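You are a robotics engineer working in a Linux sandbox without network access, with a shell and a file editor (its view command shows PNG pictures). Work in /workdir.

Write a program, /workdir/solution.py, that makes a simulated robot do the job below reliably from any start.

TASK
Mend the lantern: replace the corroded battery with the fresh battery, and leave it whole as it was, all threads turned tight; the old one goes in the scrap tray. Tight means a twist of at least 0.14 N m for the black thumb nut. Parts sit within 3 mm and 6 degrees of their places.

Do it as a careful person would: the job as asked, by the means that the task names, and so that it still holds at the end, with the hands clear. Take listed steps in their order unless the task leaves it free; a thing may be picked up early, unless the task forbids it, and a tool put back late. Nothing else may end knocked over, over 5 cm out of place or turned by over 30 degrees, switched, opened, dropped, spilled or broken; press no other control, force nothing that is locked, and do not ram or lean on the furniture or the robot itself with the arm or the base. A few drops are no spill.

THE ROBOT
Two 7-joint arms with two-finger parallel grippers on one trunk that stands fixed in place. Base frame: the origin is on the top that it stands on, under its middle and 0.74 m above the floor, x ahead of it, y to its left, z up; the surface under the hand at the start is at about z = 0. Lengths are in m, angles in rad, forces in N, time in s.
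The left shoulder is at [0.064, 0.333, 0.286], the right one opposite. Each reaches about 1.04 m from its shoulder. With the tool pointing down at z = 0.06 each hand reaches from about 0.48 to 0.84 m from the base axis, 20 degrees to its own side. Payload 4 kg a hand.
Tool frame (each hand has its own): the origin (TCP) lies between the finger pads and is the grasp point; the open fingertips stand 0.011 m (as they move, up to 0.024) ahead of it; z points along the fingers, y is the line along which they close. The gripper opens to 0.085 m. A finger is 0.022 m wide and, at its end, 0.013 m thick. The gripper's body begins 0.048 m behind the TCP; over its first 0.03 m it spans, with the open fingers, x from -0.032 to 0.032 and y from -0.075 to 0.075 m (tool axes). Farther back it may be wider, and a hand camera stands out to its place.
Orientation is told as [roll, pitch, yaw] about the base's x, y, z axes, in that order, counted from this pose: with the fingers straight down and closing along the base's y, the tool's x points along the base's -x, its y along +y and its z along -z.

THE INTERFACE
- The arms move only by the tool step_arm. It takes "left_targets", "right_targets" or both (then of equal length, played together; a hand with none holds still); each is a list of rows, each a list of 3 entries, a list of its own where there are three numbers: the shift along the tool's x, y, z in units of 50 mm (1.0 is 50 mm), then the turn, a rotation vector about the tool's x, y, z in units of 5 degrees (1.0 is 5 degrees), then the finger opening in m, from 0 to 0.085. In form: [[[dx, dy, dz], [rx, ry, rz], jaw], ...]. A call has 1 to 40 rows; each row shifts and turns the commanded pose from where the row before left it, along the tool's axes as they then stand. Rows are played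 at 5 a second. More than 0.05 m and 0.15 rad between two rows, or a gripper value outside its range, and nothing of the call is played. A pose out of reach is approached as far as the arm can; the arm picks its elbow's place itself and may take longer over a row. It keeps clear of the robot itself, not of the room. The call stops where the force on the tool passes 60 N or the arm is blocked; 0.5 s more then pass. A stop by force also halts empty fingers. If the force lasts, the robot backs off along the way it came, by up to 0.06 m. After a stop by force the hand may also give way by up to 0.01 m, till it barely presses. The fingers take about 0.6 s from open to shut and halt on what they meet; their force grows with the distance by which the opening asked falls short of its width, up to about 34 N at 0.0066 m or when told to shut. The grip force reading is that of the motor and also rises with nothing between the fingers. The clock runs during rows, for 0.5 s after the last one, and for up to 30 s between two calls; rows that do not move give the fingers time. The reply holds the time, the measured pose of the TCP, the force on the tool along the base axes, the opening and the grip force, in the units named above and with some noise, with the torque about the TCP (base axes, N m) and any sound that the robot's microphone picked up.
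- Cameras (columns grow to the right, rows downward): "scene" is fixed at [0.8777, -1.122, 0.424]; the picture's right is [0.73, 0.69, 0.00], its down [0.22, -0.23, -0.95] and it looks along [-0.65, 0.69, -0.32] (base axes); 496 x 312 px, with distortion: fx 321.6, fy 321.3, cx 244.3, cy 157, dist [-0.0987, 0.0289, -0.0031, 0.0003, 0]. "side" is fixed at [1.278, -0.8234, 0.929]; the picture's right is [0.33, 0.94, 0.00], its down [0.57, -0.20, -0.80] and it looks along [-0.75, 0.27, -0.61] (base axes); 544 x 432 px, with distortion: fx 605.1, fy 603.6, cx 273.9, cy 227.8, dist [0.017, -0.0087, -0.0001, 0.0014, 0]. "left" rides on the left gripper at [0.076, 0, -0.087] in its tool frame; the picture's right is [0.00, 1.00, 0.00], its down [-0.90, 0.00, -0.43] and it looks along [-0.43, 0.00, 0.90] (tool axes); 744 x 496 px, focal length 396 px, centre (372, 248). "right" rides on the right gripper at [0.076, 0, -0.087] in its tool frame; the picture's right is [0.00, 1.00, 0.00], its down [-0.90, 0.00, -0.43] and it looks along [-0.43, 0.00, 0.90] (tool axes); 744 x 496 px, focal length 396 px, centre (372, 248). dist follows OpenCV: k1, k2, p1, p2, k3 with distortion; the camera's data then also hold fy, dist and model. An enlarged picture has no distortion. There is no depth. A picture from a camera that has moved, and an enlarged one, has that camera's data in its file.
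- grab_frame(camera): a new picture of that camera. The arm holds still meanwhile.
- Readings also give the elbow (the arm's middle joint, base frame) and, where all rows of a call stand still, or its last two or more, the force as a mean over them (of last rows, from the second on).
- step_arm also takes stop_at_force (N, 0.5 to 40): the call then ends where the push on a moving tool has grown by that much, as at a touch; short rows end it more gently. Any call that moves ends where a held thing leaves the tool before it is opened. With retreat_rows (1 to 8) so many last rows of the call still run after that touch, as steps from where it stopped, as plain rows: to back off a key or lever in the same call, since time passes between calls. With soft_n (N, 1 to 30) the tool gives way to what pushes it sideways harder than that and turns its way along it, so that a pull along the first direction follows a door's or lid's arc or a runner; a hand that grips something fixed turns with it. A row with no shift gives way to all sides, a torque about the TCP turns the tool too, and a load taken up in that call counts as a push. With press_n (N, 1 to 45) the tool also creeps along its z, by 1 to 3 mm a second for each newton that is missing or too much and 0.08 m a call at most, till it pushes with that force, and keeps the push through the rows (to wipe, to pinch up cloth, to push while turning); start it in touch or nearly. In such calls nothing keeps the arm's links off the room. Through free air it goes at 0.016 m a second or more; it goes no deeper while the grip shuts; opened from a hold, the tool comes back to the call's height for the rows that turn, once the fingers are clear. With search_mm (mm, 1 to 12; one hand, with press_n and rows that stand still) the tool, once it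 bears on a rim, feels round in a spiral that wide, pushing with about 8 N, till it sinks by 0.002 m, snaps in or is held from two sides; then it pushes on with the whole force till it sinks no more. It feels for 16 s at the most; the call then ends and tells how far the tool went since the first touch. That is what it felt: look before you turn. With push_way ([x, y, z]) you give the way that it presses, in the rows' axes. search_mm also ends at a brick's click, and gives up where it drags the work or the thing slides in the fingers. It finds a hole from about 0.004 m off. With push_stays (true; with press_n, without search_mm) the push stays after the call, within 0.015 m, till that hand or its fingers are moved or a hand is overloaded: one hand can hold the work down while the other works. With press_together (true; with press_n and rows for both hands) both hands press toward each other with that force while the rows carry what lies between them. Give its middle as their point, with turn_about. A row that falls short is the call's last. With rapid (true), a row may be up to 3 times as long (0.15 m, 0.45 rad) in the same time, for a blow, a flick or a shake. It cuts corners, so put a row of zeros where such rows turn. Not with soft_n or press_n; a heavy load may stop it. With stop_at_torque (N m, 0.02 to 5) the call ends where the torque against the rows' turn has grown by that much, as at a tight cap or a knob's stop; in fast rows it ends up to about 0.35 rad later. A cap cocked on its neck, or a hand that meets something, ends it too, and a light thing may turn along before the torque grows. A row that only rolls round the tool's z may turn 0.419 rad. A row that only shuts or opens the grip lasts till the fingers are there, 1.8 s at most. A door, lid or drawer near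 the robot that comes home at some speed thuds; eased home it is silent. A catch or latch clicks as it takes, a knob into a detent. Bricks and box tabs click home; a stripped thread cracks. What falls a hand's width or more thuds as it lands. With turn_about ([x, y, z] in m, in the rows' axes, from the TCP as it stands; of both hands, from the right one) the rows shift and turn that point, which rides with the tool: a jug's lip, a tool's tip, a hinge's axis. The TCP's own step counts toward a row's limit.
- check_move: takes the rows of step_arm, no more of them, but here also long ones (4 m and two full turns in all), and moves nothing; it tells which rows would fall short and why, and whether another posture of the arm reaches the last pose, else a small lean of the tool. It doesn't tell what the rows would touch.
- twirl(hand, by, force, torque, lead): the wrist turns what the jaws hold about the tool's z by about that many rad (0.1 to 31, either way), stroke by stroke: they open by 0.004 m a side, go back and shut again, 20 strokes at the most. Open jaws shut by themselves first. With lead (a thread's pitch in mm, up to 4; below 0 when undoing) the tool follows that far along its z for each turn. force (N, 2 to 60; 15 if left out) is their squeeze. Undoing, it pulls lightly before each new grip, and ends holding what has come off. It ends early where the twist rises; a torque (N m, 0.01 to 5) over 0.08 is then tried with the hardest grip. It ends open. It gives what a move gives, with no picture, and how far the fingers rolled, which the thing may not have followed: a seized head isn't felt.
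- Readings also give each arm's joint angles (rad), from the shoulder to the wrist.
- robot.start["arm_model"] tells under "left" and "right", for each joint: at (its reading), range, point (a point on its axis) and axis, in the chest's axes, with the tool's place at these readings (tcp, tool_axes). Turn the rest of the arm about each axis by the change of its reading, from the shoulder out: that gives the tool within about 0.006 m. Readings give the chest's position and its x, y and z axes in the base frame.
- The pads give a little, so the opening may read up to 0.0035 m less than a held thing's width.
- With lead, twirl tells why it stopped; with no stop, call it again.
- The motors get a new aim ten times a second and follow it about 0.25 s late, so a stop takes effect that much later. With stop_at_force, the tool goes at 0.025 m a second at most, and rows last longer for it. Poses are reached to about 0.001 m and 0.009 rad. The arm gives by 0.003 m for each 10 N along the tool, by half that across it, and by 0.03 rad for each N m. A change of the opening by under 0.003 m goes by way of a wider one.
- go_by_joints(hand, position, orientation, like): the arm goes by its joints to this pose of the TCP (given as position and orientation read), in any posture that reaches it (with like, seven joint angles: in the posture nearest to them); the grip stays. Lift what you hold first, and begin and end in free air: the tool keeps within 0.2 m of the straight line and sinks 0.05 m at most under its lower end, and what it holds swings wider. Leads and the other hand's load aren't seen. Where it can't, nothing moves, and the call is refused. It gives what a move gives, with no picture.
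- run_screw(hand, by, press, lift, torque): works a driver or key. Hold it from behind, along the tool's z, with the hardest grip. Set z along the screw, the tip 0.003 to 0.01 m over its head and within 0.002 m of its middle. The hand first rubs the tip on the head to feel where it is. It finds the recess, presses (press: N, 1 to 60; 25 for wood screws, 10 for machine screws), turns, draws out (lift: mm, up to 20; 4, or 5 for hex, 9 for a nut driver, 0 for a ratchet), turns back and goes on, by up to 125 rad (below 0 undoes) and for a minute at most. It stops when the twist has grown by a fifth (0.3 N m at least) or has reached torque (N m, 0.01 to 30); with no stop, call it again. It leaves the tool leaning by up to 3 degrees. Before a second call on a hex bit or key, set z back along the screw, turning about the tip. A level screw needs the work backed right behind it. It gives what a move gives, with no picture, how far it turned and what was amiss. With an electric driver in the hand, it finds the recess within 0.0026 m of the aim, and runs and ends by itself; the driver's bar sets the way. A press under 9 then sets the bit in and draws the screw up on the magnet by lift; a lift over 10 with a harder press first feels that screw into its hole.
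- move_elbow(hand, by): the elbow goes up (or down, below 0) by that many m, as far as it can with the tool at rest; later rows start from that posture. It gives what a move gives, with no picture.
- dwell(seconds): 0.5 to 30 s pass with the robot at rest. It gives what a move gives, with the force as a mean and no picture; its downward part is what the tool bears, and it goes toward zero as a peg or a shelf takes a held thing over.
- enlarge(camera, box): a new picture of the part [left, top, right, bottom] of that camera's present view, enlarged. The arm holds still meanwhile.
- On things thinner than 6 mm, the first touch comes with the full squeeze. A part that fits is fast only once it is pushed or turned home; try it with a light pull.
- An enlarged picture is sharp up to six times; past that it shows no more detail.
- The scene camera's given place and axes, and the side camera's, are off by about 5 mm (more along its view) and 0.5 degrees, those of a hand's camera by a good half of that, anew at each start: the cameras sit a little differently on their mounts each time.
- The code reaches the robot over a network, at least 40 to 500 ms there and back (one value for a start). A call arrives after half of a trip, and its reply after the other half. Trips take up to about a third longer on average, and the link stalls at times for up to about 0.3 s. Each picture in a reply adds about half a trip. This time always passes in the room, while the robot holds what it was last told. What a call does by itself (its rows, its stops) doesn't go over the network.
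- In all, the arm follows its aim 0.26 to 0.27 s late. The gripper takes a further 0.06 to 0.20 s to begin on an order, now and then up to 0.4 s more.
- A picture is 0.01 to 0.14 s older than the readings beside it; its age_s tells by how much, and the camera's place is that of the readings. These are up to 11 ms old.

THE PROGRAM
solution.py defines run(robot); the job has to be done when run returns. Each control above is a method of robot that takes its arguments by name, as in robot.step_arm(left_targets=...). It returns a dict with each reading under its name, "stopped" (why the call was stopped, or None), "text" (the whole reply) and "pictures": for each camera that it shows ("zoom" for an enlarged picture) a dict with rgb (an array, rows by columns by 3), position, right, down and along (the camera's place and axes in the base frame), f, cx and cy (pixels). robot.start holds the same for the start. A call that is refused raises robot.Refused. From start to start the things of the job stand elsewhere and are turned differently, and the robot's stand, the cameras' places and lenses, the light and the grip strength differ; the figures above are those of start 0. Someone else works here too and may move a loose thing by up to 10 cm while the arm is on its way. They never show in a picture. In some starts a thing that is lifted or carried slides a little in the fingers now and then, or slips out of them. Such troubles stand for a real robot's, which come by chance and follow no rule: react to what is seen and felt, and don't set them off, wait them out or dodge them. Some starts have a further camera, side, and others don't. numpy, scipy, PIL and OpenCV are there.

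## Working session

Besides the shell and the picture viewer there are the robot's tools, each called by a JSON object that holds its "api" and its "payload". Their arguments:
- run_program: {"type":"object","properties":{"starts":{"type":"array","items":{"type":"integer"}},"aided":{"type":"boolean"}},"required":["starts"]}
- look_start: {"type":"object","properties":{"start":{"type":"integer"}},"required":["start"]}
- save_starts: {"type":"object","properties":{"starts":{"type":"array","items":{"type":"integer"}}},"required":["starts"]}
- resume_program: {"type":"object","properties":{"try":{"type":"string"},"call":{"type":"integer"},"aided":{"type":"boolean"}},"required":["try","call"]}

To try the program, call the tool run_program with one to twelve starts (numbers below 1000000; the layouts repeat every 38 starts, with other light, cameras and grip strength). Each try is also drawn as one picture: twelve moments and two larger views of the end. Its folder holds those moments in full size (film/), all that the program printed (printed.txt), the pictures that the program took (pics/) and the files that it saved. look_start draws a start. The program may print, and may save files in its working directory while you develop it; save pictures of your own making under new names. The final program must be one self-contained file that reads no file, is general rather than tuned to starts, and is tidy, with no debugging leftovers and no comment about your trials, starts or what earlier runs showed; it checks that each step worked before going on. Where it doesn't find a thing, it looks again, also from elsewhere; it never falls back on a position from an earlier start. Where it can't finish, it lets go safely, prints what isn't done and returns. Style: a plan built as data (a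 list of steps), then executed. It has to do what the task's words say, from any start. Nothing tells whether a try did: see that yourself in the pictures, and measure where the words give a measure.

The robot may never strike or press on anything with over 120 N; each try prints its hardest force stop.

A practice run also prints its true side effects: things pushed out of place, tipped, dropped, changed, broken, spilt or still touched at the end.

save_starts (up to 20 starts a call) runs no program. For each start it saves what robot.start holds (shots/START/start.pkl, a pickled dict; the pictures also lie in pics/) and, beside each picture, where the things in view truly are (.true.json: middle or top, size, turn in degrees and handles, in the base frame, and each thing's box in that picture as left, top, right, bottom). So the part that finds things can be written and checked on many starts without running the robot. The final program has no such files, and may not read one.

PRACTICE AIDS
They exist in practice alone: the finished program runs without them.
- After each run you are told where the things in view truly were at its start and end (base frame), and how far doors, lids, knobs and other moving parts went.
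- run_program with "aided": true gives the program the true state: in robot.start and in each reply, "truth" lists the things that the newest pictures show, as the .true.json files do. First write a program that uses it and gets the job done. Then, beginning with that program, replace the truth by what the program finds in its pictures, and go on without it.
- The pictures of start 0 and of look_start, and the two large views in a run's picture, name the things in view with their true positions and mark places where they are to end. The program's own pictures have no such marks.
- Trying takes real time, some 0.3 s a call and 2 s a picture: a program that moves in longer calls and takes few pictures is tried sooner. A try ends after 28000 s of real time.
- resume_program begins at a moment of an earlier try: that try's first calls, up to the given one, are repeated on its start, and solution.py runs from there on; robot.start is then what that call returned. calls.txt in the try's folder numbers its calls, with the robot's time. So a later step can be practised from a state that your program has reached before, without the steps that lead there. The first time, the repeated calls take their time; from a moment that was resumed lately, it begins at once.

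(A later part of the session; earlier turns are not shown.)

```bash
cd /workdir; wc -l src/*.py; cat build.sh; cat src/a_geometry.py src/b_things.py src/c_vision.py
```

```text
  202 src/a_geometry.py
   28 src/b_things.py
  219 src/c_vision.py
  215 src/d_body.py
  181 src/e_scene.py
  295 src/f_planner.py
  481 src/g_job.py
 1621 total
#!/bin/sh
# build.sh            -> dev/sol.py only
# build.sh dev [upto] [from] [run folder]  -> solution.py with the harness
# build.sh final      -> clean solution.py
cd /workdir
cat src/*.py > dev/sol.py
if [ "$1" = dev ]; then
  cat dev/sol.py dev/tail.py > solution.py
  echo "_UPTO, _FROM, _CK = ${2:-99}, ${3:-0}, '${4:-}'" >> solution.py
fi
if [ "$1" = final ]; then cp dev/sol.py solution.py; fi
"""Mend the lantern: swap its corroded battery for the fresh one and close it up tight again."""
import copy
import heapq
import itertools
from functools import lru_cache

import cv2
import numpy as np
from scipy.spatial.transform import Rotation

PI = np.pi
UP = np.array([0.0, 0.0, 1.0])


# ---------------------------------------------------------------- frames and solids

def twist(six):
    """The frame for a shift and a rotation vector."""
    pose = np.eye(4)
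    pose[:3, :3] = cv2.Rodrigues(np.array(six[3:], float))[0]
    pose[:3, 3] = six[:3]
    return pose


def untwist(pose):
    return np.r_[pose[:3, 3], Rotation.from_matrix(pose[:3, :3]).as_rotvec()]


def frame(xyz=(0, 0, 0), yaw=0.0, pitch=0.0, roll=0.0):
    return twist([*xyz, 0, 0, yaw]) @ twist([0, 0, 0, 0, pitch, 0]) @ twist([0, 0, 0, roll, 0, 0])


def inverse(pose):
    back = np.eye(4)
    back[:3, :3] = pose[:3, :3].T
    back[:3, 3] = -pose[:3, 3] @ pose[:3, :3]
    return back


def carry(pose, points):
    return np.asarray(points, float) @ pose[:3, :3].T + pose[:3, 3]


def shifted(pose, by):
    moved = pose.copy()
    moved[:3, 3] += by
    return moved


def at_height(pose, z):
    return shifted(pose, UP * (z - pose[2, 3]))


def heading(pose):
    return np.arctan2(pose[1, 0], pose[0, 0])


def wrap(angle):
    return (angle + PI) % (2 * PI) - PI


def apart(one, other):
    """Distance and angle between two frames."""
    gap = untwist(inverse(one) @ other)
    return np.linalg.norm(gap[:3]), np.linalg.norm(gap[3:])


def between(one, other, share):
    """The frame that lies this share of the way from one frame to the other."""
    return one @ twist(share * untwist(inverse(one) @ other))


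def ramp(value, low, high):
    return np.clip((value - low) / (high - low), 0, 1)


class Block:
    """A box whose upright edges may be rounded, up to a cylinder.

    Its outline is looked for in pictures if it has a colour, drawn in by `taper` at the foot.
    A solid block stops hands, an opaque one hides things.
    """

    def __init__(self, pose, size, corner=0.0, colour=None, taper=0.0, solid=True, opaque=None):
        self.pose, self.half, self.corner = pose, np.array(size, float) / 2, corner
        self.colour, self.taper, self.solid = colour, taper, solid
        self.opaque = solid if opaque is None else opaque
        self.bounds = pose[:3, 3] + np.outer((-1, 1), np.abs(pose[:3, :3]) @ self.half)

    def placed(self, pose):
        return Block(pose @ self.pose, 2 * self.half, self.corner, self.colour, self.taper, self.solid, self.opaque)

    def local(self, points):
        return (points - self.pose[:3, 3]) @ self.pose[:3, :3]

    def ring(self, count):
        """Points spread evenly round the block at half its height, and the outward directions there (own axes)."""
        steps = np.linspace(0, PI / 2, 9)
        corners = [(self.half[:2] - self.corner) * signs + self.corner * np.array([np.cos(a), np.sin(a)])
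                   for quarter, signs in enumerate([(1, 1), (-1, 1), (-1, -1), (1, -1)])
                   for a in steps + quarter * PI / 2]
        corners = np.array(corners + corners[:1])
        sides = np.diff(corners, axis=0)
        lengths = np.linalg.norm(sides, axis=1)
        ends = np.cumsum(lengths)
        along = (np.arange(count) + 0.5) / count * ends[-1]
        side = np.searchsorted(ends, along)
        way = sides[side] / lengths[side, None]
        points = corners[side + 1] - way * (ends[side] - along)[:, None]
        return np.c_[points, np.zeros(count)], np.c_[way[:, 1], -way[:, 0], np.zeros(count)]

    def grid(self, spacing):
        """Points all through the block."""
        lines = [np.linspace(-h, h, int(2 * h / spacing) + 2) for h in self.half]
        points = np.stack(np.meshgrid(*lines), -1).reshape(-1, 3)
        if self.corner >= self.half[:2].max():
            points[:, :2] /= np.maximum(np.hypot(*points.T[:2]) / self.corner, 1)[:, None]
        return carry(self.pose, points)

    def distance(self, points):
        out = np.abs(self.local(points)) - self.half
        x, y = out[..., 0] + self.corner, out[..., 1] + self.corner
        side = np.hypot(np.maximum(x, 0), np.maximum(y, 0)) + np.minimum(np.maximum(x, y), 0) - self.corner
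        z = out[..., 2]
        return np.hypot(np.maximum(side, 0), np.maximum(z, 0)) + np.minimum(np.maximum(side, z), 0)

    def entry(self, eye, points, grow=0.0):
        """How far along each way from the eye to a point this block is entered: 0 to 1, or infinity."""
        start = self.local(eye)
        way = self.local(points) - start
        way = np.where(np.abs(way) < 1e-9, 1e-9, way)
        half = np.maximum(self.half + grow, 1e-5)
        one, other = (-half - start) / way, (half - start) / way
        first, last = np.minimum(one, other).max(-1), np.maximum(one, other).min(-1)
        if self.corner >= self.half[:2].max():
            a = (way[..., :2] ** 2).sum(-1)
            b = (way[..., :2] * start[..., :2]).sum(-1)
            square = b * b - a * ((start[..., :2] ** 2).sum(-1) - half[0] ** 2)
            root = np.sqrt(np.maximum(square, 0))
            first = np.maximum(first, (-b - root) / a)
            last = np.where(square > 0, np.minimum(last, (root - b) / a), -1.0)
        return np.where((first < last) & (last > 0) & (first < 1), np.maximum(first, 0), np.inf)


def box(length, width, low, high, x=0.0, y=0.0, **kind):
    return Block(frame((x, y, (low + high) / 2)), (length, width, high - low), **kind)


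def disc(diameter, low, high, x=0.0, y=0.0, **kind):
    return box(diameter, diameter, low, high, x, y, corner=diameter / 2, **kind)


def rod(start, end, radius):
    start, end = np.asarray(start, float), np.asarray(end, float)
    way = end - start
    pose = frame((start + end) / 2, np.arctan2(way[1], way[0]), np.arctan2(np.hypot(*way[:2]), way[2]))
    return Block(pose, (2 * radius, 2 * radius, np.linalg.norm(way)), corner=radius)


def open_box(length, width, height, wall, floor, corner, **look):
    """A box that is open at the top: its outline, floor and four walls."""
    return ([box(length, width, 0, height, corner=corner, solid=False, **look),
             box(length - corner, width - corner, 0, floor)]
            + [box(wall, width - corner, 0, height, x=side * (length - wall) / 2) for side in (-1, 1)]
            + [box(length - corner, wall, 0, height, y=side * (width - wall) / 2) for side in (-1, 1)])


def near(blocks, points, within):
    """The numbers of the blocks that may come this near to the box round the points."""
    bounds = np.reshape([block.bounds for block in blocks], (-1, 2, 3))
    return np.flatnonzero(((bounds[:, 0] < points.max(0) + within) & (bounds[:, 1] > points.min(0) - within)).all(1))


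def hidden(blocks, eye, points, grow=0.0):
    covered = np.zeros(len(points), bool)
    for index in near(blocks, np.vstack([points, eye]), grow):
        if blocks[index].opaque:
            covered |= blocks[index].entry(eye, points, grow) < 1
    return covered


def gaps(blocks, balls):
    """The gap between each block and the nearest of these balls (x, y, z, radius); wide gaps count as 0.07 m."""
    found = np.full(len(blocks), 0.07)
    for group in (balls[balls[:, 3] > 0], balls[balls[:, 3] == 0]):
        for index in near(blocks, group[:, :3], 0.07 + group[:, 3].max()) if len(group) else ():
            if blocks[index].solid:
                found[index] = (blocks[index].distance(group[:, :3]) - group[:, 3]).min(initial=found[index])
    return found


def clearance(blocks, balls):
    return gaps(blocks, balls).min(initial=0.07)


def as_balls(blocks):
    points = np.vstack([block.grid(0.02) for block in blocks if block.solid])
    return np.c_[points, np.zeros(len(points))]


def moved_balls(pose, balls):
    return np.c_[carry(pose, balls[:, :3]), balls[:, 3]]


# ---------------------------------------------------------------- the things of the job

STUD = 0.064
LANTERN = (open_box(0.1542, 0.0994, 0.068, 0.0035, 0.005, 0.01, colour="red", taper=0.004)
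           + [disc(0.008, 0, 0.159, x=side * STUD) for side in (-1, 1)])
HOOD = ([box(0.156, 0.1, 0.009, 0.015, colour="red"), disc(0.066, 0, 0.009),
         box(0.057, 0.013, 0.035, 0.044, corner=0.002, colour="dark")]
        + [box(0.008, 0.013, 0.015, 0.035, x=side * 0.0245) for side in (-1, 1)])
DECK = [box(0.156, 0.1, 0.0005, 0.004, colour="light"), disc(0.068, 0.004, 0.01), disc(0.024, 0.004, 0.066)]
GLOBE = [disc(0.0525, 0, 0.07, colour="shade", taper=-0.003, solid=False), disc(0.058, 0, 0.07, opaque=False),
         disc(0.0525, 0.07, 0.07, colour="shade", solid=False), disc(0.0585, 0.07, 0.07, colour="glint", solid=False)]
NUT = [disc(0.0215, 0.006, 0.018, colour="dark"), disc(0.014, 0, 0.006),
       disc(0.0052, 0.018, 0.018, colour="shade", solid=False)]
BAR = [box(0.086, 0.016, 0, 0.014, colour="yellow", taper=0.0005)]
POLES = [box(0.0145, 0.0145, 0.047, 0.047, x=0.0407, y=y, colour=colour, solid=False)
         for y, colour in ((-0.0133, "red"), (0.0133, "blue"))]
FRESH = [box(0.102, 0.0465, 0, 0.047, corner=0.002, colour="dark")] + POLES
CORRODED = [box(0.102, 0.0465, 0, 0.047, corner=0.002, colour="any")] + POLES
TRAY = open_box(0.169, 0.129, 0.032, 0.003, 0.004, 0.01, colour="blue", taper=0.002)
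EASEL = frame((0, 0, 0.044), roll=PI / 3)
LEAFLET = [box(0.107, 0.069, 0, 0, colour="red", solid=False).placed(EASEL),
           box(0.42, 0.3, -0.005, 0, x=-0.137, y=0.103, colour="paper", solid=False, opaque=True).placed(EASEL),
           box(0.435, 0.3, -0.005, 0, x=-0.137, y=0.103, opaque=False).placed(EASEL),
           box(0.42, 0.13, 0, 0.004, x=-0.137, y=0.106), box(0.34, 0.06, 0, 0.13, x=-0.137, y=0.11)]
TABLE = [box(1.4, 0.74, -0.001, 0, colour="light", solid=False)]
WALL = box(4, 0.2, -0.74, 1.5, y=0.47, opaque=False)


# ---------------------------------------------------------------- finding things in pictures

FLAT = np.array([0.03, 0.03, 1e-5, 1e-5, 1e-5, 0.5])
IN_HAND = np.array([0.001, 0.0003, 0.003, 0.005, 0.05, 0.05])
ROUND_IN_HAND = np.array([0.0005, 0.0003, 0.003, 1e-4, 1e-4, 1e-4])
MOUNT_PLAY = np.array([0.003, 0.003, 0.004, 0.006, 0.006, 0.006])


def tone(rgb, colour):
    """A value that is higher on a thing of that colour than beside it, by about 1 at a clear edge."""
    r, g, b = np.moveaxis(np.log(rgb + np.float32(10)), -1, 0)
    if colour == "red":
        return ramp(r - g, 0.4, 0.8)
    if colour == "blue":
        return ramp(b - r, 0.25, 0.6)
    if colour == "green":
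        return ramp(g - r, 0.2, 0.5)
    if colour == "yellow":
        return ramp(g - b, 0.45, 0.9) * ramp(r - g, 0.75, 0.55) * ramp(r - g, -0.1, 0.05)
    if colour == "paper":
        return 4 * g + 8 * np.clip(r - b, -0.3, 0.3)
    if colour == "dark":
        return 2 * np.maximum(4.9 - np.maximum(np.maximum(r, g), b), 0) * ramp(np.abs(r - b), 0.7, 0.25)
    return np.minimum(np.minimum(r, g), b) * {"light": 5, "any": 4, "glint": 12, "shade": -12}[colour]


def contrast(inside, outside, colour):
    step = np.nan_to_num(inside - outside)
    return np.clip(np.abs(step) if colour == "any" else step, -0.5, 1)


class View:
    """One picture, with the hand that took it blanked out."""

    def __init__(self, picture, mount=None, fingers=(), arms=()):
        self.rgb, self.arms = picture["rgb"], list(arms)
        self.trued, self.mount = mount is not None, np.eye(4) if mount is None else mount
        self.given = np.eye(4)
        self.given[:3] = np.column_stack([picture[key] for key in ("right", "down", "along", "position")])
        self.focal = picture["f"], picture.get("fy", picture["f"])
        self.centre = picture["cx"], picture["cy"]
        self.distortion = picture.get("dist")
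        blank = np.zeros(self.rgb.shape[:2], np.uint8)
        for block in fingers:
            pixels = self.project(block.grid(0.01))
            pixels = pixels[pixels[:, 0] > -1e4].astype(np.int32)
            if len(pixels) > 2:
                cv2.fillConvexPoly(blank, cv2.convexHull(pixels), 1)
        self.blank = cv2.dilate(blank, np.ones((13, 13), np.uint8)) > 0

    @property
    def pose(self):
        return self.given @ self.mount

    @property
    def eye(self):
        return self.pose[:3, 3]

    def project(self, points):
        local = carry(inverse(self.pose), points)
        depth = np.maximum(local[..., 2], 1e-3)
        x, y, valid = local[..., 0] / depth, local[..., 1] / depth, depth > 0.02
        if self.distortion is not None:
            k1, k2, p1, p2, k3 = self.distortion
            r2 = x * x + y * y
            k = 1 + r2 * (k1 + r2 * (k2 + r2 * k3))
            x, y = x * k + 2 * p1 * x * y + p2 * (r2 + 2 * x * x), y * k + p1 * (r2 + 2 * y * y) + 2 * p2 * x * y
            valid &= r2 < 1.6
        pixels = np.stack([x * self.focal[0] + self.centre[0] - 0.5, y * self.focal[1] + self.centre[1] - 0.5], -1)
        return np.where(valid[..., None], pixels, -1e4)

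    def read(self, image, pixels):
        """The image's values at these pixels; not a number outside it or on the hand."""
        column, row = np.moveaxis(np.rint(pixels).astype(np.int32), -1, 0)
        inside = (column >= 0) & (column < image.shape[1]) & (row >= 0) & (row < image.shape[0])
        column, row = column * inside, row * inside
        return np.where(inside & ~self.blank[row, column], image[row, column], np.nan)

    def shows(self, points, blocks=()):
        """Which of these points are in the picture with nothing in front of them."""
        towards = self.eye - points
        lifted = points + 0.003 * towards / np.linalg.norm(towards, axis=1)[:, None]
        return ((self.read(self.blank, self.project(points)) == 0)
                & ~hidden(list(blocks) + self.arms, self.eye, lifted, 0.0005))


def outline(block, eye, count):
    """The block's outline as seen from an eye (or from many): points and outward directions in the block's axes."""
    points, outward = block.ring(count)
    top, foot = points + block.half[2] * UP, points - block.half[2] * UP - block.taper * outward
    facing = ((eye[..., None, :] - top) * (2 * block.half[2] * outward - block.taper * UP)).sum(-1) > 0
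    return np.where(facing[..., None], foot, top), outward


def edges(view, block, cover, reach):
    """Where the picture has edges near the block's outline.

    Gives points of the outline, how far off the edge is (pixels; not a number if there is none) and how many pixels
    it comes nearer for each metre that the point moves.
    """
    size = block.half[:2].sum() * view.focal[0] / np.linalg.norm(view.eye - block.pose[:3, 3])
    points, outward = outline(block, block.local(view.eye), int(np.clip(size / 2, 12, 72)))
    points, outward = carry(block.pose, points), outward @ block.pose[:3, :3].T
    shown = view.shows(points, [other for other in cover if block.distance(other.pose[:3, 3]) > 0])
    points, outward = points[shown], outward[shown]
    if not len(points):
        return points, np.zeros(0), points
    pixels = view.project(points)
    slope = np.stack([view.project(points + 1e-5 * axis) - pixels for axis in np.eye(3)], -1) / 1e-5
    along = np.einsum("nij,nj->ni", slope, np.cross(outward, block.pose[:3, 2]))
    normal = np.c_[-along[:, 1], along[:, 0]] / np.linalg.norm(along, axis=1)[:, None]
    normal *= np.sign(np.einsum("ni,nij,nj->n", normal, slope, outward))[:, None]
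    steps = np.arange(-reach - 3, reach + 4)
    line = (pixels[:, None] + steps[:, None] * normal[:, None]).astype(np.float32)
    beside = (along / np.linalg.norm(along, axis=1)[:, None])[:, None].astype(np.float32)
    rgb = np.mean([cv2.remap(view.rgb, line + side * beside, None, cv2.INTER_LINEAR, borderMode=cv2.BORDER_REPLICATE)
                   for side in (-1, 0, 1)], 0)
    value = tone(rgb, block.colour) + view.read(view.blank, line)
    inside, outside = value[:, 1:-5] + value[:, 2:-4], value[:, 4:-2] + value[:, 5:-1]
    strength = contrast(inside / 2, outside / 2, block.colour)
    sharpness = np.linalg.norm(rgb[:, 2:-4] - rgb[:, 4:-2], axis=2)
    merit = (strength + 0.2 * sharpness / (sharpness.max(1)[:, None] + 1)) * (1 - 0.4 * np.abs(steps[3:-3]) / reach)
    best, each = merit.argmax(1), np.arange(len(points))
    window = rgb[each[:, None], best[:, None] + np.arange(7)]
    within, without = window[:, :2].mean(1), window[:, 5:].mean(1)
    share = np.einsum("nkc,nc->nk", window[:, 1:6] - without[:, None], within - without)
    share = np.clip(share / (((within - without) ** 2).sum(1)[:, None] + 1), 0, 1)
    off = np.where(strength[each, best] > 0.3, steps[best + 3] - 2.5 + share.sum(1), np.nan)
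    return points, off, np.einsum("ni,nij->nj", normal, slope)


def leverage(pose, points, pull):
    """How the pixel offsets answer to a small shift and turn of a frame that carries the points."""
    local = pull @ pose[:3, :3]
    return np.c_[local, np.cross(carry(inverse(pose), points), local)]


class Match:
    """A model fitted to the edges in some views, starting from a guess that is off by about `play`.

    If the camera that took the views has not been trued up, its mount is fitted as well.
    """

    def __init__(self, blocks, guess, views, cover, play=FLAT, reaches=(14, 8, 4, 3)):
        views, loose = [copy.copy(view) for view in views], not views[0].trued
        self.pose, self.mount = guess, views[0].mount
        for reach in reaches:
            placed = [block.placed(self.pose) for block in blocks]
            rows, offs = [np.zeros((0, 12))], [np.zeros(0)]
            for view, block in itertools.product(views, placed):
                if block.colour:
                    points, off, pull = edges(view, block, placed + cover, reach)
                    rows.append(np.c_[leverage(self.pose, points, pull), -leverage(view.pose, points, pull) * loose])
                    offs.append(off)
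            rows, offs = np.vstack(rows), np.concatenate(offs)
            self.shown = len(offs)
            rows, offs = rows[np.isfinite(offs)], offs[np.isfinite(offs)]
            stiffness = 1 / np.r_[play, MOUNT_PLAY] ** 2
            drift = np.r_[untwist(inverse(guess) @ self.pose), untwist(self.mount) * loose]
            change = np.zeros(12)
            for width in np.array([1, 0.5, 0.3, 0.2]) * reach:
                weights = 1 / (1 + ((offs - rows @ change) / width) ** 2) ** 2
                firmness = rows.T * weights @ rows + np.diag(stiffness)
                change = np.linalg.solve(firmness, rows.T @ (weights * offs) - stiffness * drift)
            self.pose, self.mount = self.pose @ twist(change[:6]), self.mount @ twist(change[6:])
            for view in views:
                view.mount = view.mount @ twist(change[6:])
        self.hits = int((np.abs(offs - rows @ change) < 1.5).sum())
        self.share = self.hits / max(self.shown, 1)
        self.worth = self.hits * self.share
        self.doubt = np.sqrt(np.diag(np.linalg.inv(firmness[:6, :6])))

    @property
    def good(self):
        return self.share > 0.5 and self.hits >= 10 and self.doubt[:2].max() < 0.002

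    @property
    def absent(self):
        """The views show the place, but not the thing."""
        return self.shown >= 20 and self.share < 0.35


def main_block(blocks):
    return max(blocks, key=lambda b: (b.colour not in (None, "paper"), round(b.half[0] * b.half[1], 5), b.pose[2, 3]))


def candidates(blocks, views, places, grain, count=5):
    """The poses, upright at some of these places, in which the model's main outline matches the views best."""
    block = main_block(blocks)
    span = 2 * PI if block.pose[2, 2] < 0.9 else PI
    turns = 1 if block.corner >= block.half[:2].max() else int(span * np.hypot(*block.half[:2]) / grain) + 1
    images = [cv2.blur(tone(view.rgb, block.colour), (3, 3)) for view in views]

    def score(yaw, spots, points):
        turned, total = block.placed(frame(yaw=yaw)), np.zeros(len(spots))
        for view, image in zip(views, images):
            edge, outward = outline(turned, turned.local(view.eye - spots), points)
            inside, outside = (view.read(image, view.project(carry(turned.pose, edge + side * grain * outward)
                                                             + spots[:, None])) for side in (-0.8, 0.8))
            total += contrast(inside, outside, block.colour).mean(1)
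        return total

    found = []
    for yaw in np.arange(turns) * span / turns:
        spots = places[np.argsort(-score(yaw, places, 10))[:max(60, len(places) // 30)]]
        found += zip(-score(yaw, spots, 48), spots.tolist(), [yaw] * len(spots))
    poses = []
    for _, spot, yaw in sorted(found)[:1500]:
        if len(poses) < count and all(np.linalg.norm(pose[:3, 3] - spot) > 2.5 * grain
                                      or abs(np.sin(heading(pose) - yaw)) > 0.4 for pose in poses):
            poses.append(frame(spot, yaw))
    return poses


def lattice(middle, reach, spacing):
    line = np.arange(-reach, reach + 1e-6, spacing)
    return np.array([(x, y, 0) for x in line for y in line]) + middle
```

```bash
cd /workdir; cat src/d_body.py src/e_scene.py
```

```text
# ---------------------------------------------------------------- the robot's own body

DOWN = np.diag([-1.0, 1.0, -1.0, 1.0])
WRIST = 0.31
OPEN = 0.085
GIVE = 0.0003
POST = [disc(0.09, 0, 0.09), box(0.19, 0.07, 0.07, 0.125, x=-0.018), rod((0, 0, 0.1), (-0.175, 0, 0.8), 0.022),
        box(0.14, 0.15, 0.75, 0.88, x=-0.14)]


def finger_tip(jaw):
    """How far the finger tips stand ahead of the tool's origin."""
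    return np.sqrt(0.0575 ** 2 - (jaw / 2 - 0.0055) ** 2) - 0.033


def fingers(jaw):
    tip = finger_tip(jaw)
    return [part for side in (-1, 1) for part in (
        box(0.022, 0.013, tip - 0.04, tip, y=side * (jaw / 2 + 0.0065)),
        box(0.027, 0.022, tip - 0.05, tip - 0.026, y=side * (jaw / 2 + 0.011)),
        box(0.038, 0.036, tip - 0.07, tip - 0.042, y=side * (jaw / 2 + 0.018)),
        box(0.038, 0.075, -0.095, -0.05, y=side * 0.0375))]


@lru_cache(None)
def hand_balls(jaw):
    body = [box(0.064, 0.064, -0.17, -0.075), box(0.025, 0.03, -0.12, -0.08, x=-0.043),
            box(0.06, 0.026, -0.12, -0.083, x=0.068), box(0.045, 0.096, -0.165, -0.135, x=0.058)]
    return as_balls(fingers(jaw) + body)


class Chain:
    """The joints of one arm, from robot.start["arm_model"]."""

    def __init__(self, model, chest):
        self.rest, self.range = np.array(model["at"]), np.array(model["range"])
        self.points = carry(chest, model["point"])
        self.axes = np.array(model["axis"]) @ chest[:3, :3].T
        self.axes /= np.linalg.norm(self.axes, axis=1)[:, None]
        self.screws = np.zeros((7, 4, 4))
        self.screws[:, :3, :3] = np.cross(np.eye(3), self.axes[:, None])
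        self.screws[:, :3, 3] = np.cross(self.points, self.axes)
        self.tool = frame(carry(chest, model["tcp"]))
        self.tool[:3, :3] = chest[:3, :3] @ np.array(model["tool_axes"]).T
        self.shoulder = np.r_[self.points[0, :2], self.points[1, 2]]
        self.sense = np.sign(self.axes[0, 2])

    def forward(self, joints):
        """The tool's pose, and a point and the direction of each joint's axis."""
        angles = (joints - self.rest)[:, None, None]
        turns = np.eye(4) + np.sin(angles) * self.screws + (1 - np.cos(angles)) * (self.screws @ self.screws)
        poses = np.array(list(itertools.accumulate(turns, np.matmul)))
        points, axes = (np.einsum("nij,nj->ni", poses[:, :3, :3], each) for each in (self.points, self.axes))
        return poses[-1] @ self.tool, points + poses[:, :3, 3], axes

    def span(self, pose):
        """The distance from shoulder to wrist."""
        return np.linalg.norm(pose[:3, 3] - WRIST * pose[:3, 2] - self.shoulder)

    def bearing(self, point):
        return np.arctan2(point[1] - self.shoulder[1], point[0] - self.shoulder[0])

    def radius(self, point):
        return np.hypot(*(point - self.shoulder)[:2])

    def upright(self, point, roll=0.0):
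        """The tool pointing down at a point, rolled by so much from the middle of its wrist's range."""
        return frame(point, self.bearing(point) + PI + roll) @ DOWN

    def around(self, bearing, radius, height):
        return np.r_[self.shoulder[:2] + radius * np.array([np.cos(bearing), np.sin(bearing)]), height]

    def solve(self, pose):
        """Joint angles, with the elbow straight up, that put the tool there; None if there are none."""
        if not 0.252 < self.span(pose) < 0.705:
            return None
        bearing = self.bearing(pose[:3, 3] - WRIST * pose[:3, 2])
        roll = wrap(heading(pose) - bearing)
        joints = np.array([self.sense * bearing, 0.2, 0, 1.7, 0, 1.24, self.sense * roll])
        for _ in range(25):
            tool, points, axes = self.forward(joints)
            error = np.r_[pose[:3, 3] - tool[:3, 3], cv2.Rodrigues(pose[:3, :3] @ tool[:3, :3].T)[0].ravel()]
            if np.abs(error).max() < 5e-4:
                joints = wrap(joints)
                usable = ((joints > self.range[:, 0]) & (joints < self.range[:, 1])).all() and abs(joints[6]) < 2.6
                return joints if usable else None
            slope = np.vstack([np.cross(axes, tool[:3, 3] - points).T, axes.T]) * [1, 1, 0, 1, 1, 1, 1]
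            change = slope.T @ np.linalg.solve(slope @ slope.T + 1e-5 * np.eye(6), error)
            joints = joints + change * min(1, 0.5 / np.abs(change).max())
        return None

    def links(self, joints):
        """The tool's pose, and the moving links as a line through shoulder, elbow, wrist and hand."""
        tool, points, _ = self.forward(joints)
        return tool, np.array([self.shoulder, points[3], points[5], carry(tool, (0, 0, -0.17))])

    def column(self):
        return [disc(0.094, 0, 0.2, *self.shoulder[:2]), disc(0.125, 0.2, 0.34, *self.shoulder[:2])]


class Trouble(Exception):
    """Something did not go as planned. The step may be tried again."""


class Arm:
    """Moves one arm and keeps its readings."""

    base = None

    def __init__(self, robot, side):
        self.robot, self.side = robot, side
        chest = frame(robot.start["chest position"])
        chest[:3, :3] = np.transpose(robot.start["chest axes"])
        self.chain = Chain(robot.start["arm_model"][side], chest)
        self.note(robot.start)
        self.jaw = min(self.width, OPEN)
        self.lens = inverse(self.pose) @ View(robot.start["pictures"][side]).given
        self.mount, self.view, self.home, self.sector = None, None, self.joints, (-PI, PI)

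    def note(self, reply):
        roll, pitch, yaw = reply[f"{self.side}_orientation"]
        self.pose = frame(reply[f"{self.side}_position"], yaw, pitch, roll) @ DOWN
        self.joints = np.array(reply[f"{self.side}_joint angles"])
        self.width, self.squeeze = reply[f"{self.side}_grip_width"], reply[f"{self.side}_finger_force"]
        self.force = np.array(reply.get(f"{self.side}_mean force", reply[f"{self.side}_contact_force"]))
        return bool(reply["stopped"])

    @property
    def rolled(self):
        """How far the hand is rolled from the middle of its wrist's range."""
        return self.joints[6] * self.chain.sense

    def holds(self, width):
        return abs(self.width - width) < 0.003 and self.squeeze > 10

    def solids(self, joints):
        """Upper arm, forearm, wrist and hand."""
        tool, line = self.chain.links(joints)
        return ([rod(start, end, 0.055) for start, end in zip(line, line[1:])]
                + [rod(line[-1], carry(tool, (0, 0, 0.02)), 0.09)])

    def balls(self, joints, hand):
        """The arm as balls, from the middle of the upper arm on; the hand's balls are given in the tool's frame."""
        tool, line = self.chain.links(joints)
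        stations = np.column_stack([np.interp(np.arange(0.5, 3, 0.15), range(4), axis) for axis in line.T])
        return np.vstack([np.c_[stations, np.full(len(stations), 0.05)], moved_balls(tool, hand)])

    def row(self, shift=(0, 0, 0), turn=(0, 0, 0)):
        return [(np.array(shift) / 0.05).tolist(), (np.degrees(turn) / 5).tolist(), float(self.jaw)]

    def still(self, count=1):
        return [self.row()] * count

    def rise(self, height):
        return [self.row(shift=height * self.pose[2, :3])]

    def relax(self):
        """The row that takes the push or pull off the tool."""
        return self.rise(GIVE * self.force[2])

    def roll(self, angle, step=0.4):
        """Rows that turn the hand, anticlockwise as seen from above."""
        count = int(np.ceil(abs(angle) / step))
        return [self.row(turn=(0, 0, -angle / count))] * count

    def play(self, rows, **options):
        """Plays rows; tells whether the call was stopped early."""
        return self.note(self.robot.step_arm(**{f"{self.side}_targets": rows}, **options))

    def grip(self, jaw):
        self.jaw = jaw
        self.play(self.still(2))

    def line(self, goal, step=0.02, **options):
        distance, angle = apart(self.pose, goal)
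        count = int(min(max(distance / step, angle / 0.07), 38)) + 1
        poses = [between(self.pose, goal, k / count) for k in range(count + 1)]
        rows = [self.row(*np.split(untwist(inverse(one) @ other), 2)) for one, other in zip(poses, poses[1:])]
        return self.play(rows + self.still(), **options)

    def go(self, goal, **options):
        """Goes straight to a pose, and expects to meet nothing."""
        if self.line(goal, **options) or apart(self.pose, goal)[0] > 0.01:
            raise Trouble("the hand was stopped on its way")

    def settle(self, goal, within=0.0005):
        """Goes to a pose, and again till the hand is this near to it sideways: each move lands a little off."""
        for _ in range(10):
            x, y, z = self.pose[:3, 3] - goal[:3, 3]
            if np.hypot(x, y) < within and abs(z) < within + 0.001 and apart(self.pose, goal)[1] < 0.009:
                return
            self.line(goal, 0.005, stop_at_force=6)

    def press(self, depth, force=3):
        """Creeps straight down, without the scatter of a move, till it sinks no more or has gone this far."""
        lowest, before = self.pose[2, 3] - depth, np.inf
        while lowest < self.pose[2, 3] < before - 0.002:
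            before = self.pose[2, 3]
            self.play(self.still(10), press_n=force, push_way=(-self.pose[2, :3]).tolist())

    def feel_round(self):
        """Presses down and feels in a spiral for a way in."""
        self.play(self.still(2), press_n=5, search_mm=4, push_way=(-self.pose[2, :3]).tolist())

    def touch(self, depth, force=3):
        """Goes slowly down by this much at most; tells whether something was met."""
        return self.line(shifted(self.pose, -depth * UP), 0.002, stop_at_force=force)

    def swing(self, pose, joints):
        orientation = Rotation.from_matrix((pose @ DOWN)[:3, :3]).as_euler("xyz")
        if self.note(self.robot.go_by_joints(hand=self.side, position=pose[:3, 3].tolist(),
                                             orientation=orientation.tolist(), like=joints.tolist())):
            raise Trouble("the arm was stopped on its way")


# ---------------------------------------------------------------- what is where

BOTH_WAYS = (0, PI)
ALL_ROUND = np.arange(8) * PI / 4


def grips(height, yaws, offset=0.0, leans=(0.0,)):
    """Tool poses in a thing's frame that put the finger pads at this height; offset and lean are away from the camera."""
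    return [frame((0, 0, height), yaw) @ frame((offset, 0, 0)) @ DOWN @ frame(pitch=-lean) @ frame((0, 0, -0.012))
            for lean in leans for yaw in yaws]


class Thing:
    """A rigid thing, with its frame under its middle. It rests on its base: the table (None), a thing or an arm.

    In the batteries, x points to the contacts. A part has a seat in the lantern, and must be aligned with that
    from `mouth` above it. `grips` suit the lantern; `spare_grips` are for the open table.
    """

    def __init__(self, name, blocks, grain, width=None, opening=None, grips=(), spare_grips=(), seat=None, mouth=0.0, weight=0.0):
        self.name, self.blocks, self.grain, self.weight = name, blocks, grain, weight
        self.width, self.opening, self.grips, self.spare_grips = width, opening, list(grips), list(spare_grips)
        self.seat, self.mouth = seat, mouth
        self.round = blocks in (NUT, GLOBE)
        self.base = self.place = self.gripped = None

    @property
    def pose(self):
        return self.place if self.base is None else self.base.pose @ self.place

    @property
    def bearers(self):
        """This thing, what it rests on, what that rests on, and so on."""
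        chain = [self]
        while chain[-1].base is not None:
            chain.append(chain[-1].base)
        return chain

    @property
    def known(self):
        return self.bearers[-1].pose is not None

    @property
    def held(self):
        return isinstance(self.base, Arm)

    def rest(self, base, pose):
        self.base, self.place = base, pose if base is None else inverse(base.pose) @ pose


class Scene:
    """The things on the table, and the eyes to keep track of them."""

    def __init__(self, robot):
        self.robot = robot
        self.arms = [Arm(robot, side) for side in ("left", "right")]
        battery = dict(width=0.047, opening=0.056, grips=grips(0.042, BOTH_WAYS, leans=(0.1,)), seat=frame((-0.001, 0, 0.005)),
                       spare_grips=grips(0.031, BOTH_WAYS, leans=(-0.3, 0.4, -0.55, 0.6, -0.75, 0.75)), mouth=0.048, weight=4.5)
        nut = dict(width=0.0215, opening=0.034, grips=grips(0.015, ALL_ROUND), mouth=0.012)
        self.things = {thing.name: thing for thing in (
            Thing("lantern", LANTERN, 0.012, 0.0135, 0.04, grips(0.171, BOTH_WAYS), weight=10),
            Thing("tray", TRAY, 0.012),
            Thing("leaflet", LEAFLET, 0.011),
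            Thing("fresh battery", FRESH, 0.009, **battery),
            Thing("corroded battery", CORRODED, 0.007, **battery),
            Thing("bar", BAR, 0.005, 0.016, 0.026, grips(0.0145, BOTH_WAYS, offset=0.028),
                  seat=frame((-0.0315, 0, 0.052), PI / 2), mouth=0.021),
            Thing("deck", DECK, 0.01, 0.024, 0.044, grips(0.05, BOTH_WAYS), seat=frame((0, 0, 0.068)), mouth=0.096, weight=1),
            Thing("globe", GLOBE, 0.004, 0.058, 0.078, grips(0.051, BOTH_WAYS), seat=frame((0, 0, 0.072)), mouth=0.012),
            Thing("hood", HOOD, 0.012, 0.0135, 0.04, grips(0.034, BOTH_WAYS), seat=frame((0, 0, 0.137)), mouth=0.018, weight=1),
            Thing("first nut", NUT, 0.004, seat=frame((STUD, 0, 0.152)), **nut),
            Thing("second nut", NUT, 0.004, seat=frame((-STUD, 0, 0.152)), **nut))}
        self.lantern, self.tray = self.things["lantern"], self.things["tray"]
        for thing in self.things.values():
            if thing.seat is not None and thing.name != "fresh battery":
                thing.base, thing.place = self.lantern, thing.seat
        self.stand = POST + [block for arm in self.arms for block in arm.chain.column()]
        self.table = None

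    def other(self, arm):
        return self.arms[arm is self.arms[0]]

    def riders(self, base):
        return [thing for thing in self.things.values() if thing.base is base]

    def model(self, thing):
        """The blocks of a thing and of all that rides on it, in its frame."""
        return thing.blocks + [block.placed(rider.place) for rider in self.riders(thing) for block in rider.blocks]

    def load(self, arm):
        """The blocks of what a hand holds, in the tool's frame."""
        return [block.placed(thing.place) for thing in self.riders(arm) for block in self.model(thing)]

    def solids(self, *but):
        """The blocks of all known things, but these and what they bear."""
        return [block.placed(thing.pose) for thing in self.things.values()
                if thing.known and not any(bearer in but for bearer in thing.bearers) for block in thing.blocks]

    def on_table(self, points, margin):
        return (np.abs(carry(inverse(self.table), points)[..., :2]) < TABLE[0].half[:2] - margin).all(-1)

    def robot_blocks(self, seeing=None):
        """The robot itself as it stands, without the hand that is looking."""
        return self.stand + [block for arm in self.arms for block in arm.solids(arm.joints)[:3 if arm is seeing else 4]]

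    def view(self, arm, picture=None):
        picture = picture or self.robot.grab_frame(camera=arm.side)["pictures"][arm.side]
        arm.view = View(picture, arm.mount, [block.placed(arm.pose) for block in fingers(arm.width)],
                        self.robot_blocks(arm))
        return arm.view

    def find_table(self, views):
        """Fits the table top, with its y axis toward the green wall."""
        feet = np.array([arm.chain.shoulder * (1, 1, 0) for arm in self.arms])

        def best(guesses, reaches):
            matches = [Match(TABLE, guess, views, self.solids(), reaches=reaches) for guess in guesses
                       if TABLE[0].placed(guess).distance(feet).max() < 0.001]
            if not matches:
                raise Trouble("the table's edges are not to be seen")
            return max(matches, key=lambda match: match.worth).pose

        pose = best(candidates(TABLE, views, lattice(np.zeros(3), 0.6, 0.03), 0.035, 12), (20, 10, 6))
        pose = best([pose @ frame((slide, 0, 0)) for slide in np.arange(-0.6, 0.61, 0.03)], (16, 6))
        beyond = np.array([(x, y, 0) for x in np.linspace(-1, 1, 40) for y in (0.4, 0.45, 0.5)])
        self.table = max((pose, pose @ frame(yaw=PI)), key=lambda turned: sum(
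            np.nansum(view.read(tone(view.rgb, "green"), view.project(carry(turned, beyond)))) for view in views))

    def search(self, thing, views, middle, reach):
        """The best match for a thing that stands upright on the table somewhere round that point, or None."""
        model, cover = self.model(thing), self.solids(thing)
        places = lattice(middle * (1, 1, 0), reach, thing.grain)
        places = places[self.on_table(places, -0.02)]
        if reach > 0.3:
            places = places[views[-1].shows(places + main_block(model).bounds[1, 2] * UP, cover)]
        if not len(places):
            return None
        matches = [Match(model, guess @ frame(yaw=turn), views, cover)
                   for guess in candidates(model, views, places, thing.grain) for turn in BOTH_WAYS]
        matches = [match for match in matches if match.good
                   and clearance(cover + self.stand, moved_balls(match.pose, as_balls(model))) > -0.006]
        former = thing.pose if thing.known else np.eye(4)
        return max(matches, key=lambda match: match.worth + match.pose[:2, 0] @ former[:2, 0], default=None)

    def sight(self, thing, views, sure=0.8):
        """Brings a thing's pose up to date if these views show it; gives the match."""
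        if thing.base is not None:
            match = self.sight(thing.base, views, 0.6)
            if not match.good:
                return match
        match = Match(self.model(thing), thing.pose, views, self.solids(thing))
        if thing.base is None and not (match.good and match.share > sure):
            other = self.search(thing, views, thing.pose[:3, 3], 0.15)
            if other and (not match.good or other.worth > 1.1 * match.worth):
                match = other
        if match.good:
            thing.rest(thing.base, match.pose)
        return match

    def confirm(self, thing, view):
        """Makes sure that a thing stands where it was seen last, as far as this view tells."""
        match = Match(self.model(thing), thing.pose, [view], self.solids(thing))
        if match.absent or match.good and apart(match.pose, thing.pose)[0] > 0.004 + 2 * match.doubt[:2].max():
            raise Trouble(f"the {thing.name} has moved")

    def sight_held(self, thing):
        """Brings a thing's pose in the hand up to date: it may have slid down in the fingers."""
        arm = thing.base
        view, model, best = self.view(arm), self.model(thing), None
        for slide in (0, 0.006, 0.012, 0.018):
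            match = Match(model, shifted(arm.pose @ thing.gripped, -slide * UP), [view], [],
                          ROUND_IN_HAND if thing.round else IN_HAND, reaches=(14, 8, 4, 3))
            if best is None or match.worth > 1.15 * best.worth:
                best = match
            if best.share > 0.85:
                break
        if best.good:
            thing.rest(arm, best.pose)
        return best
```

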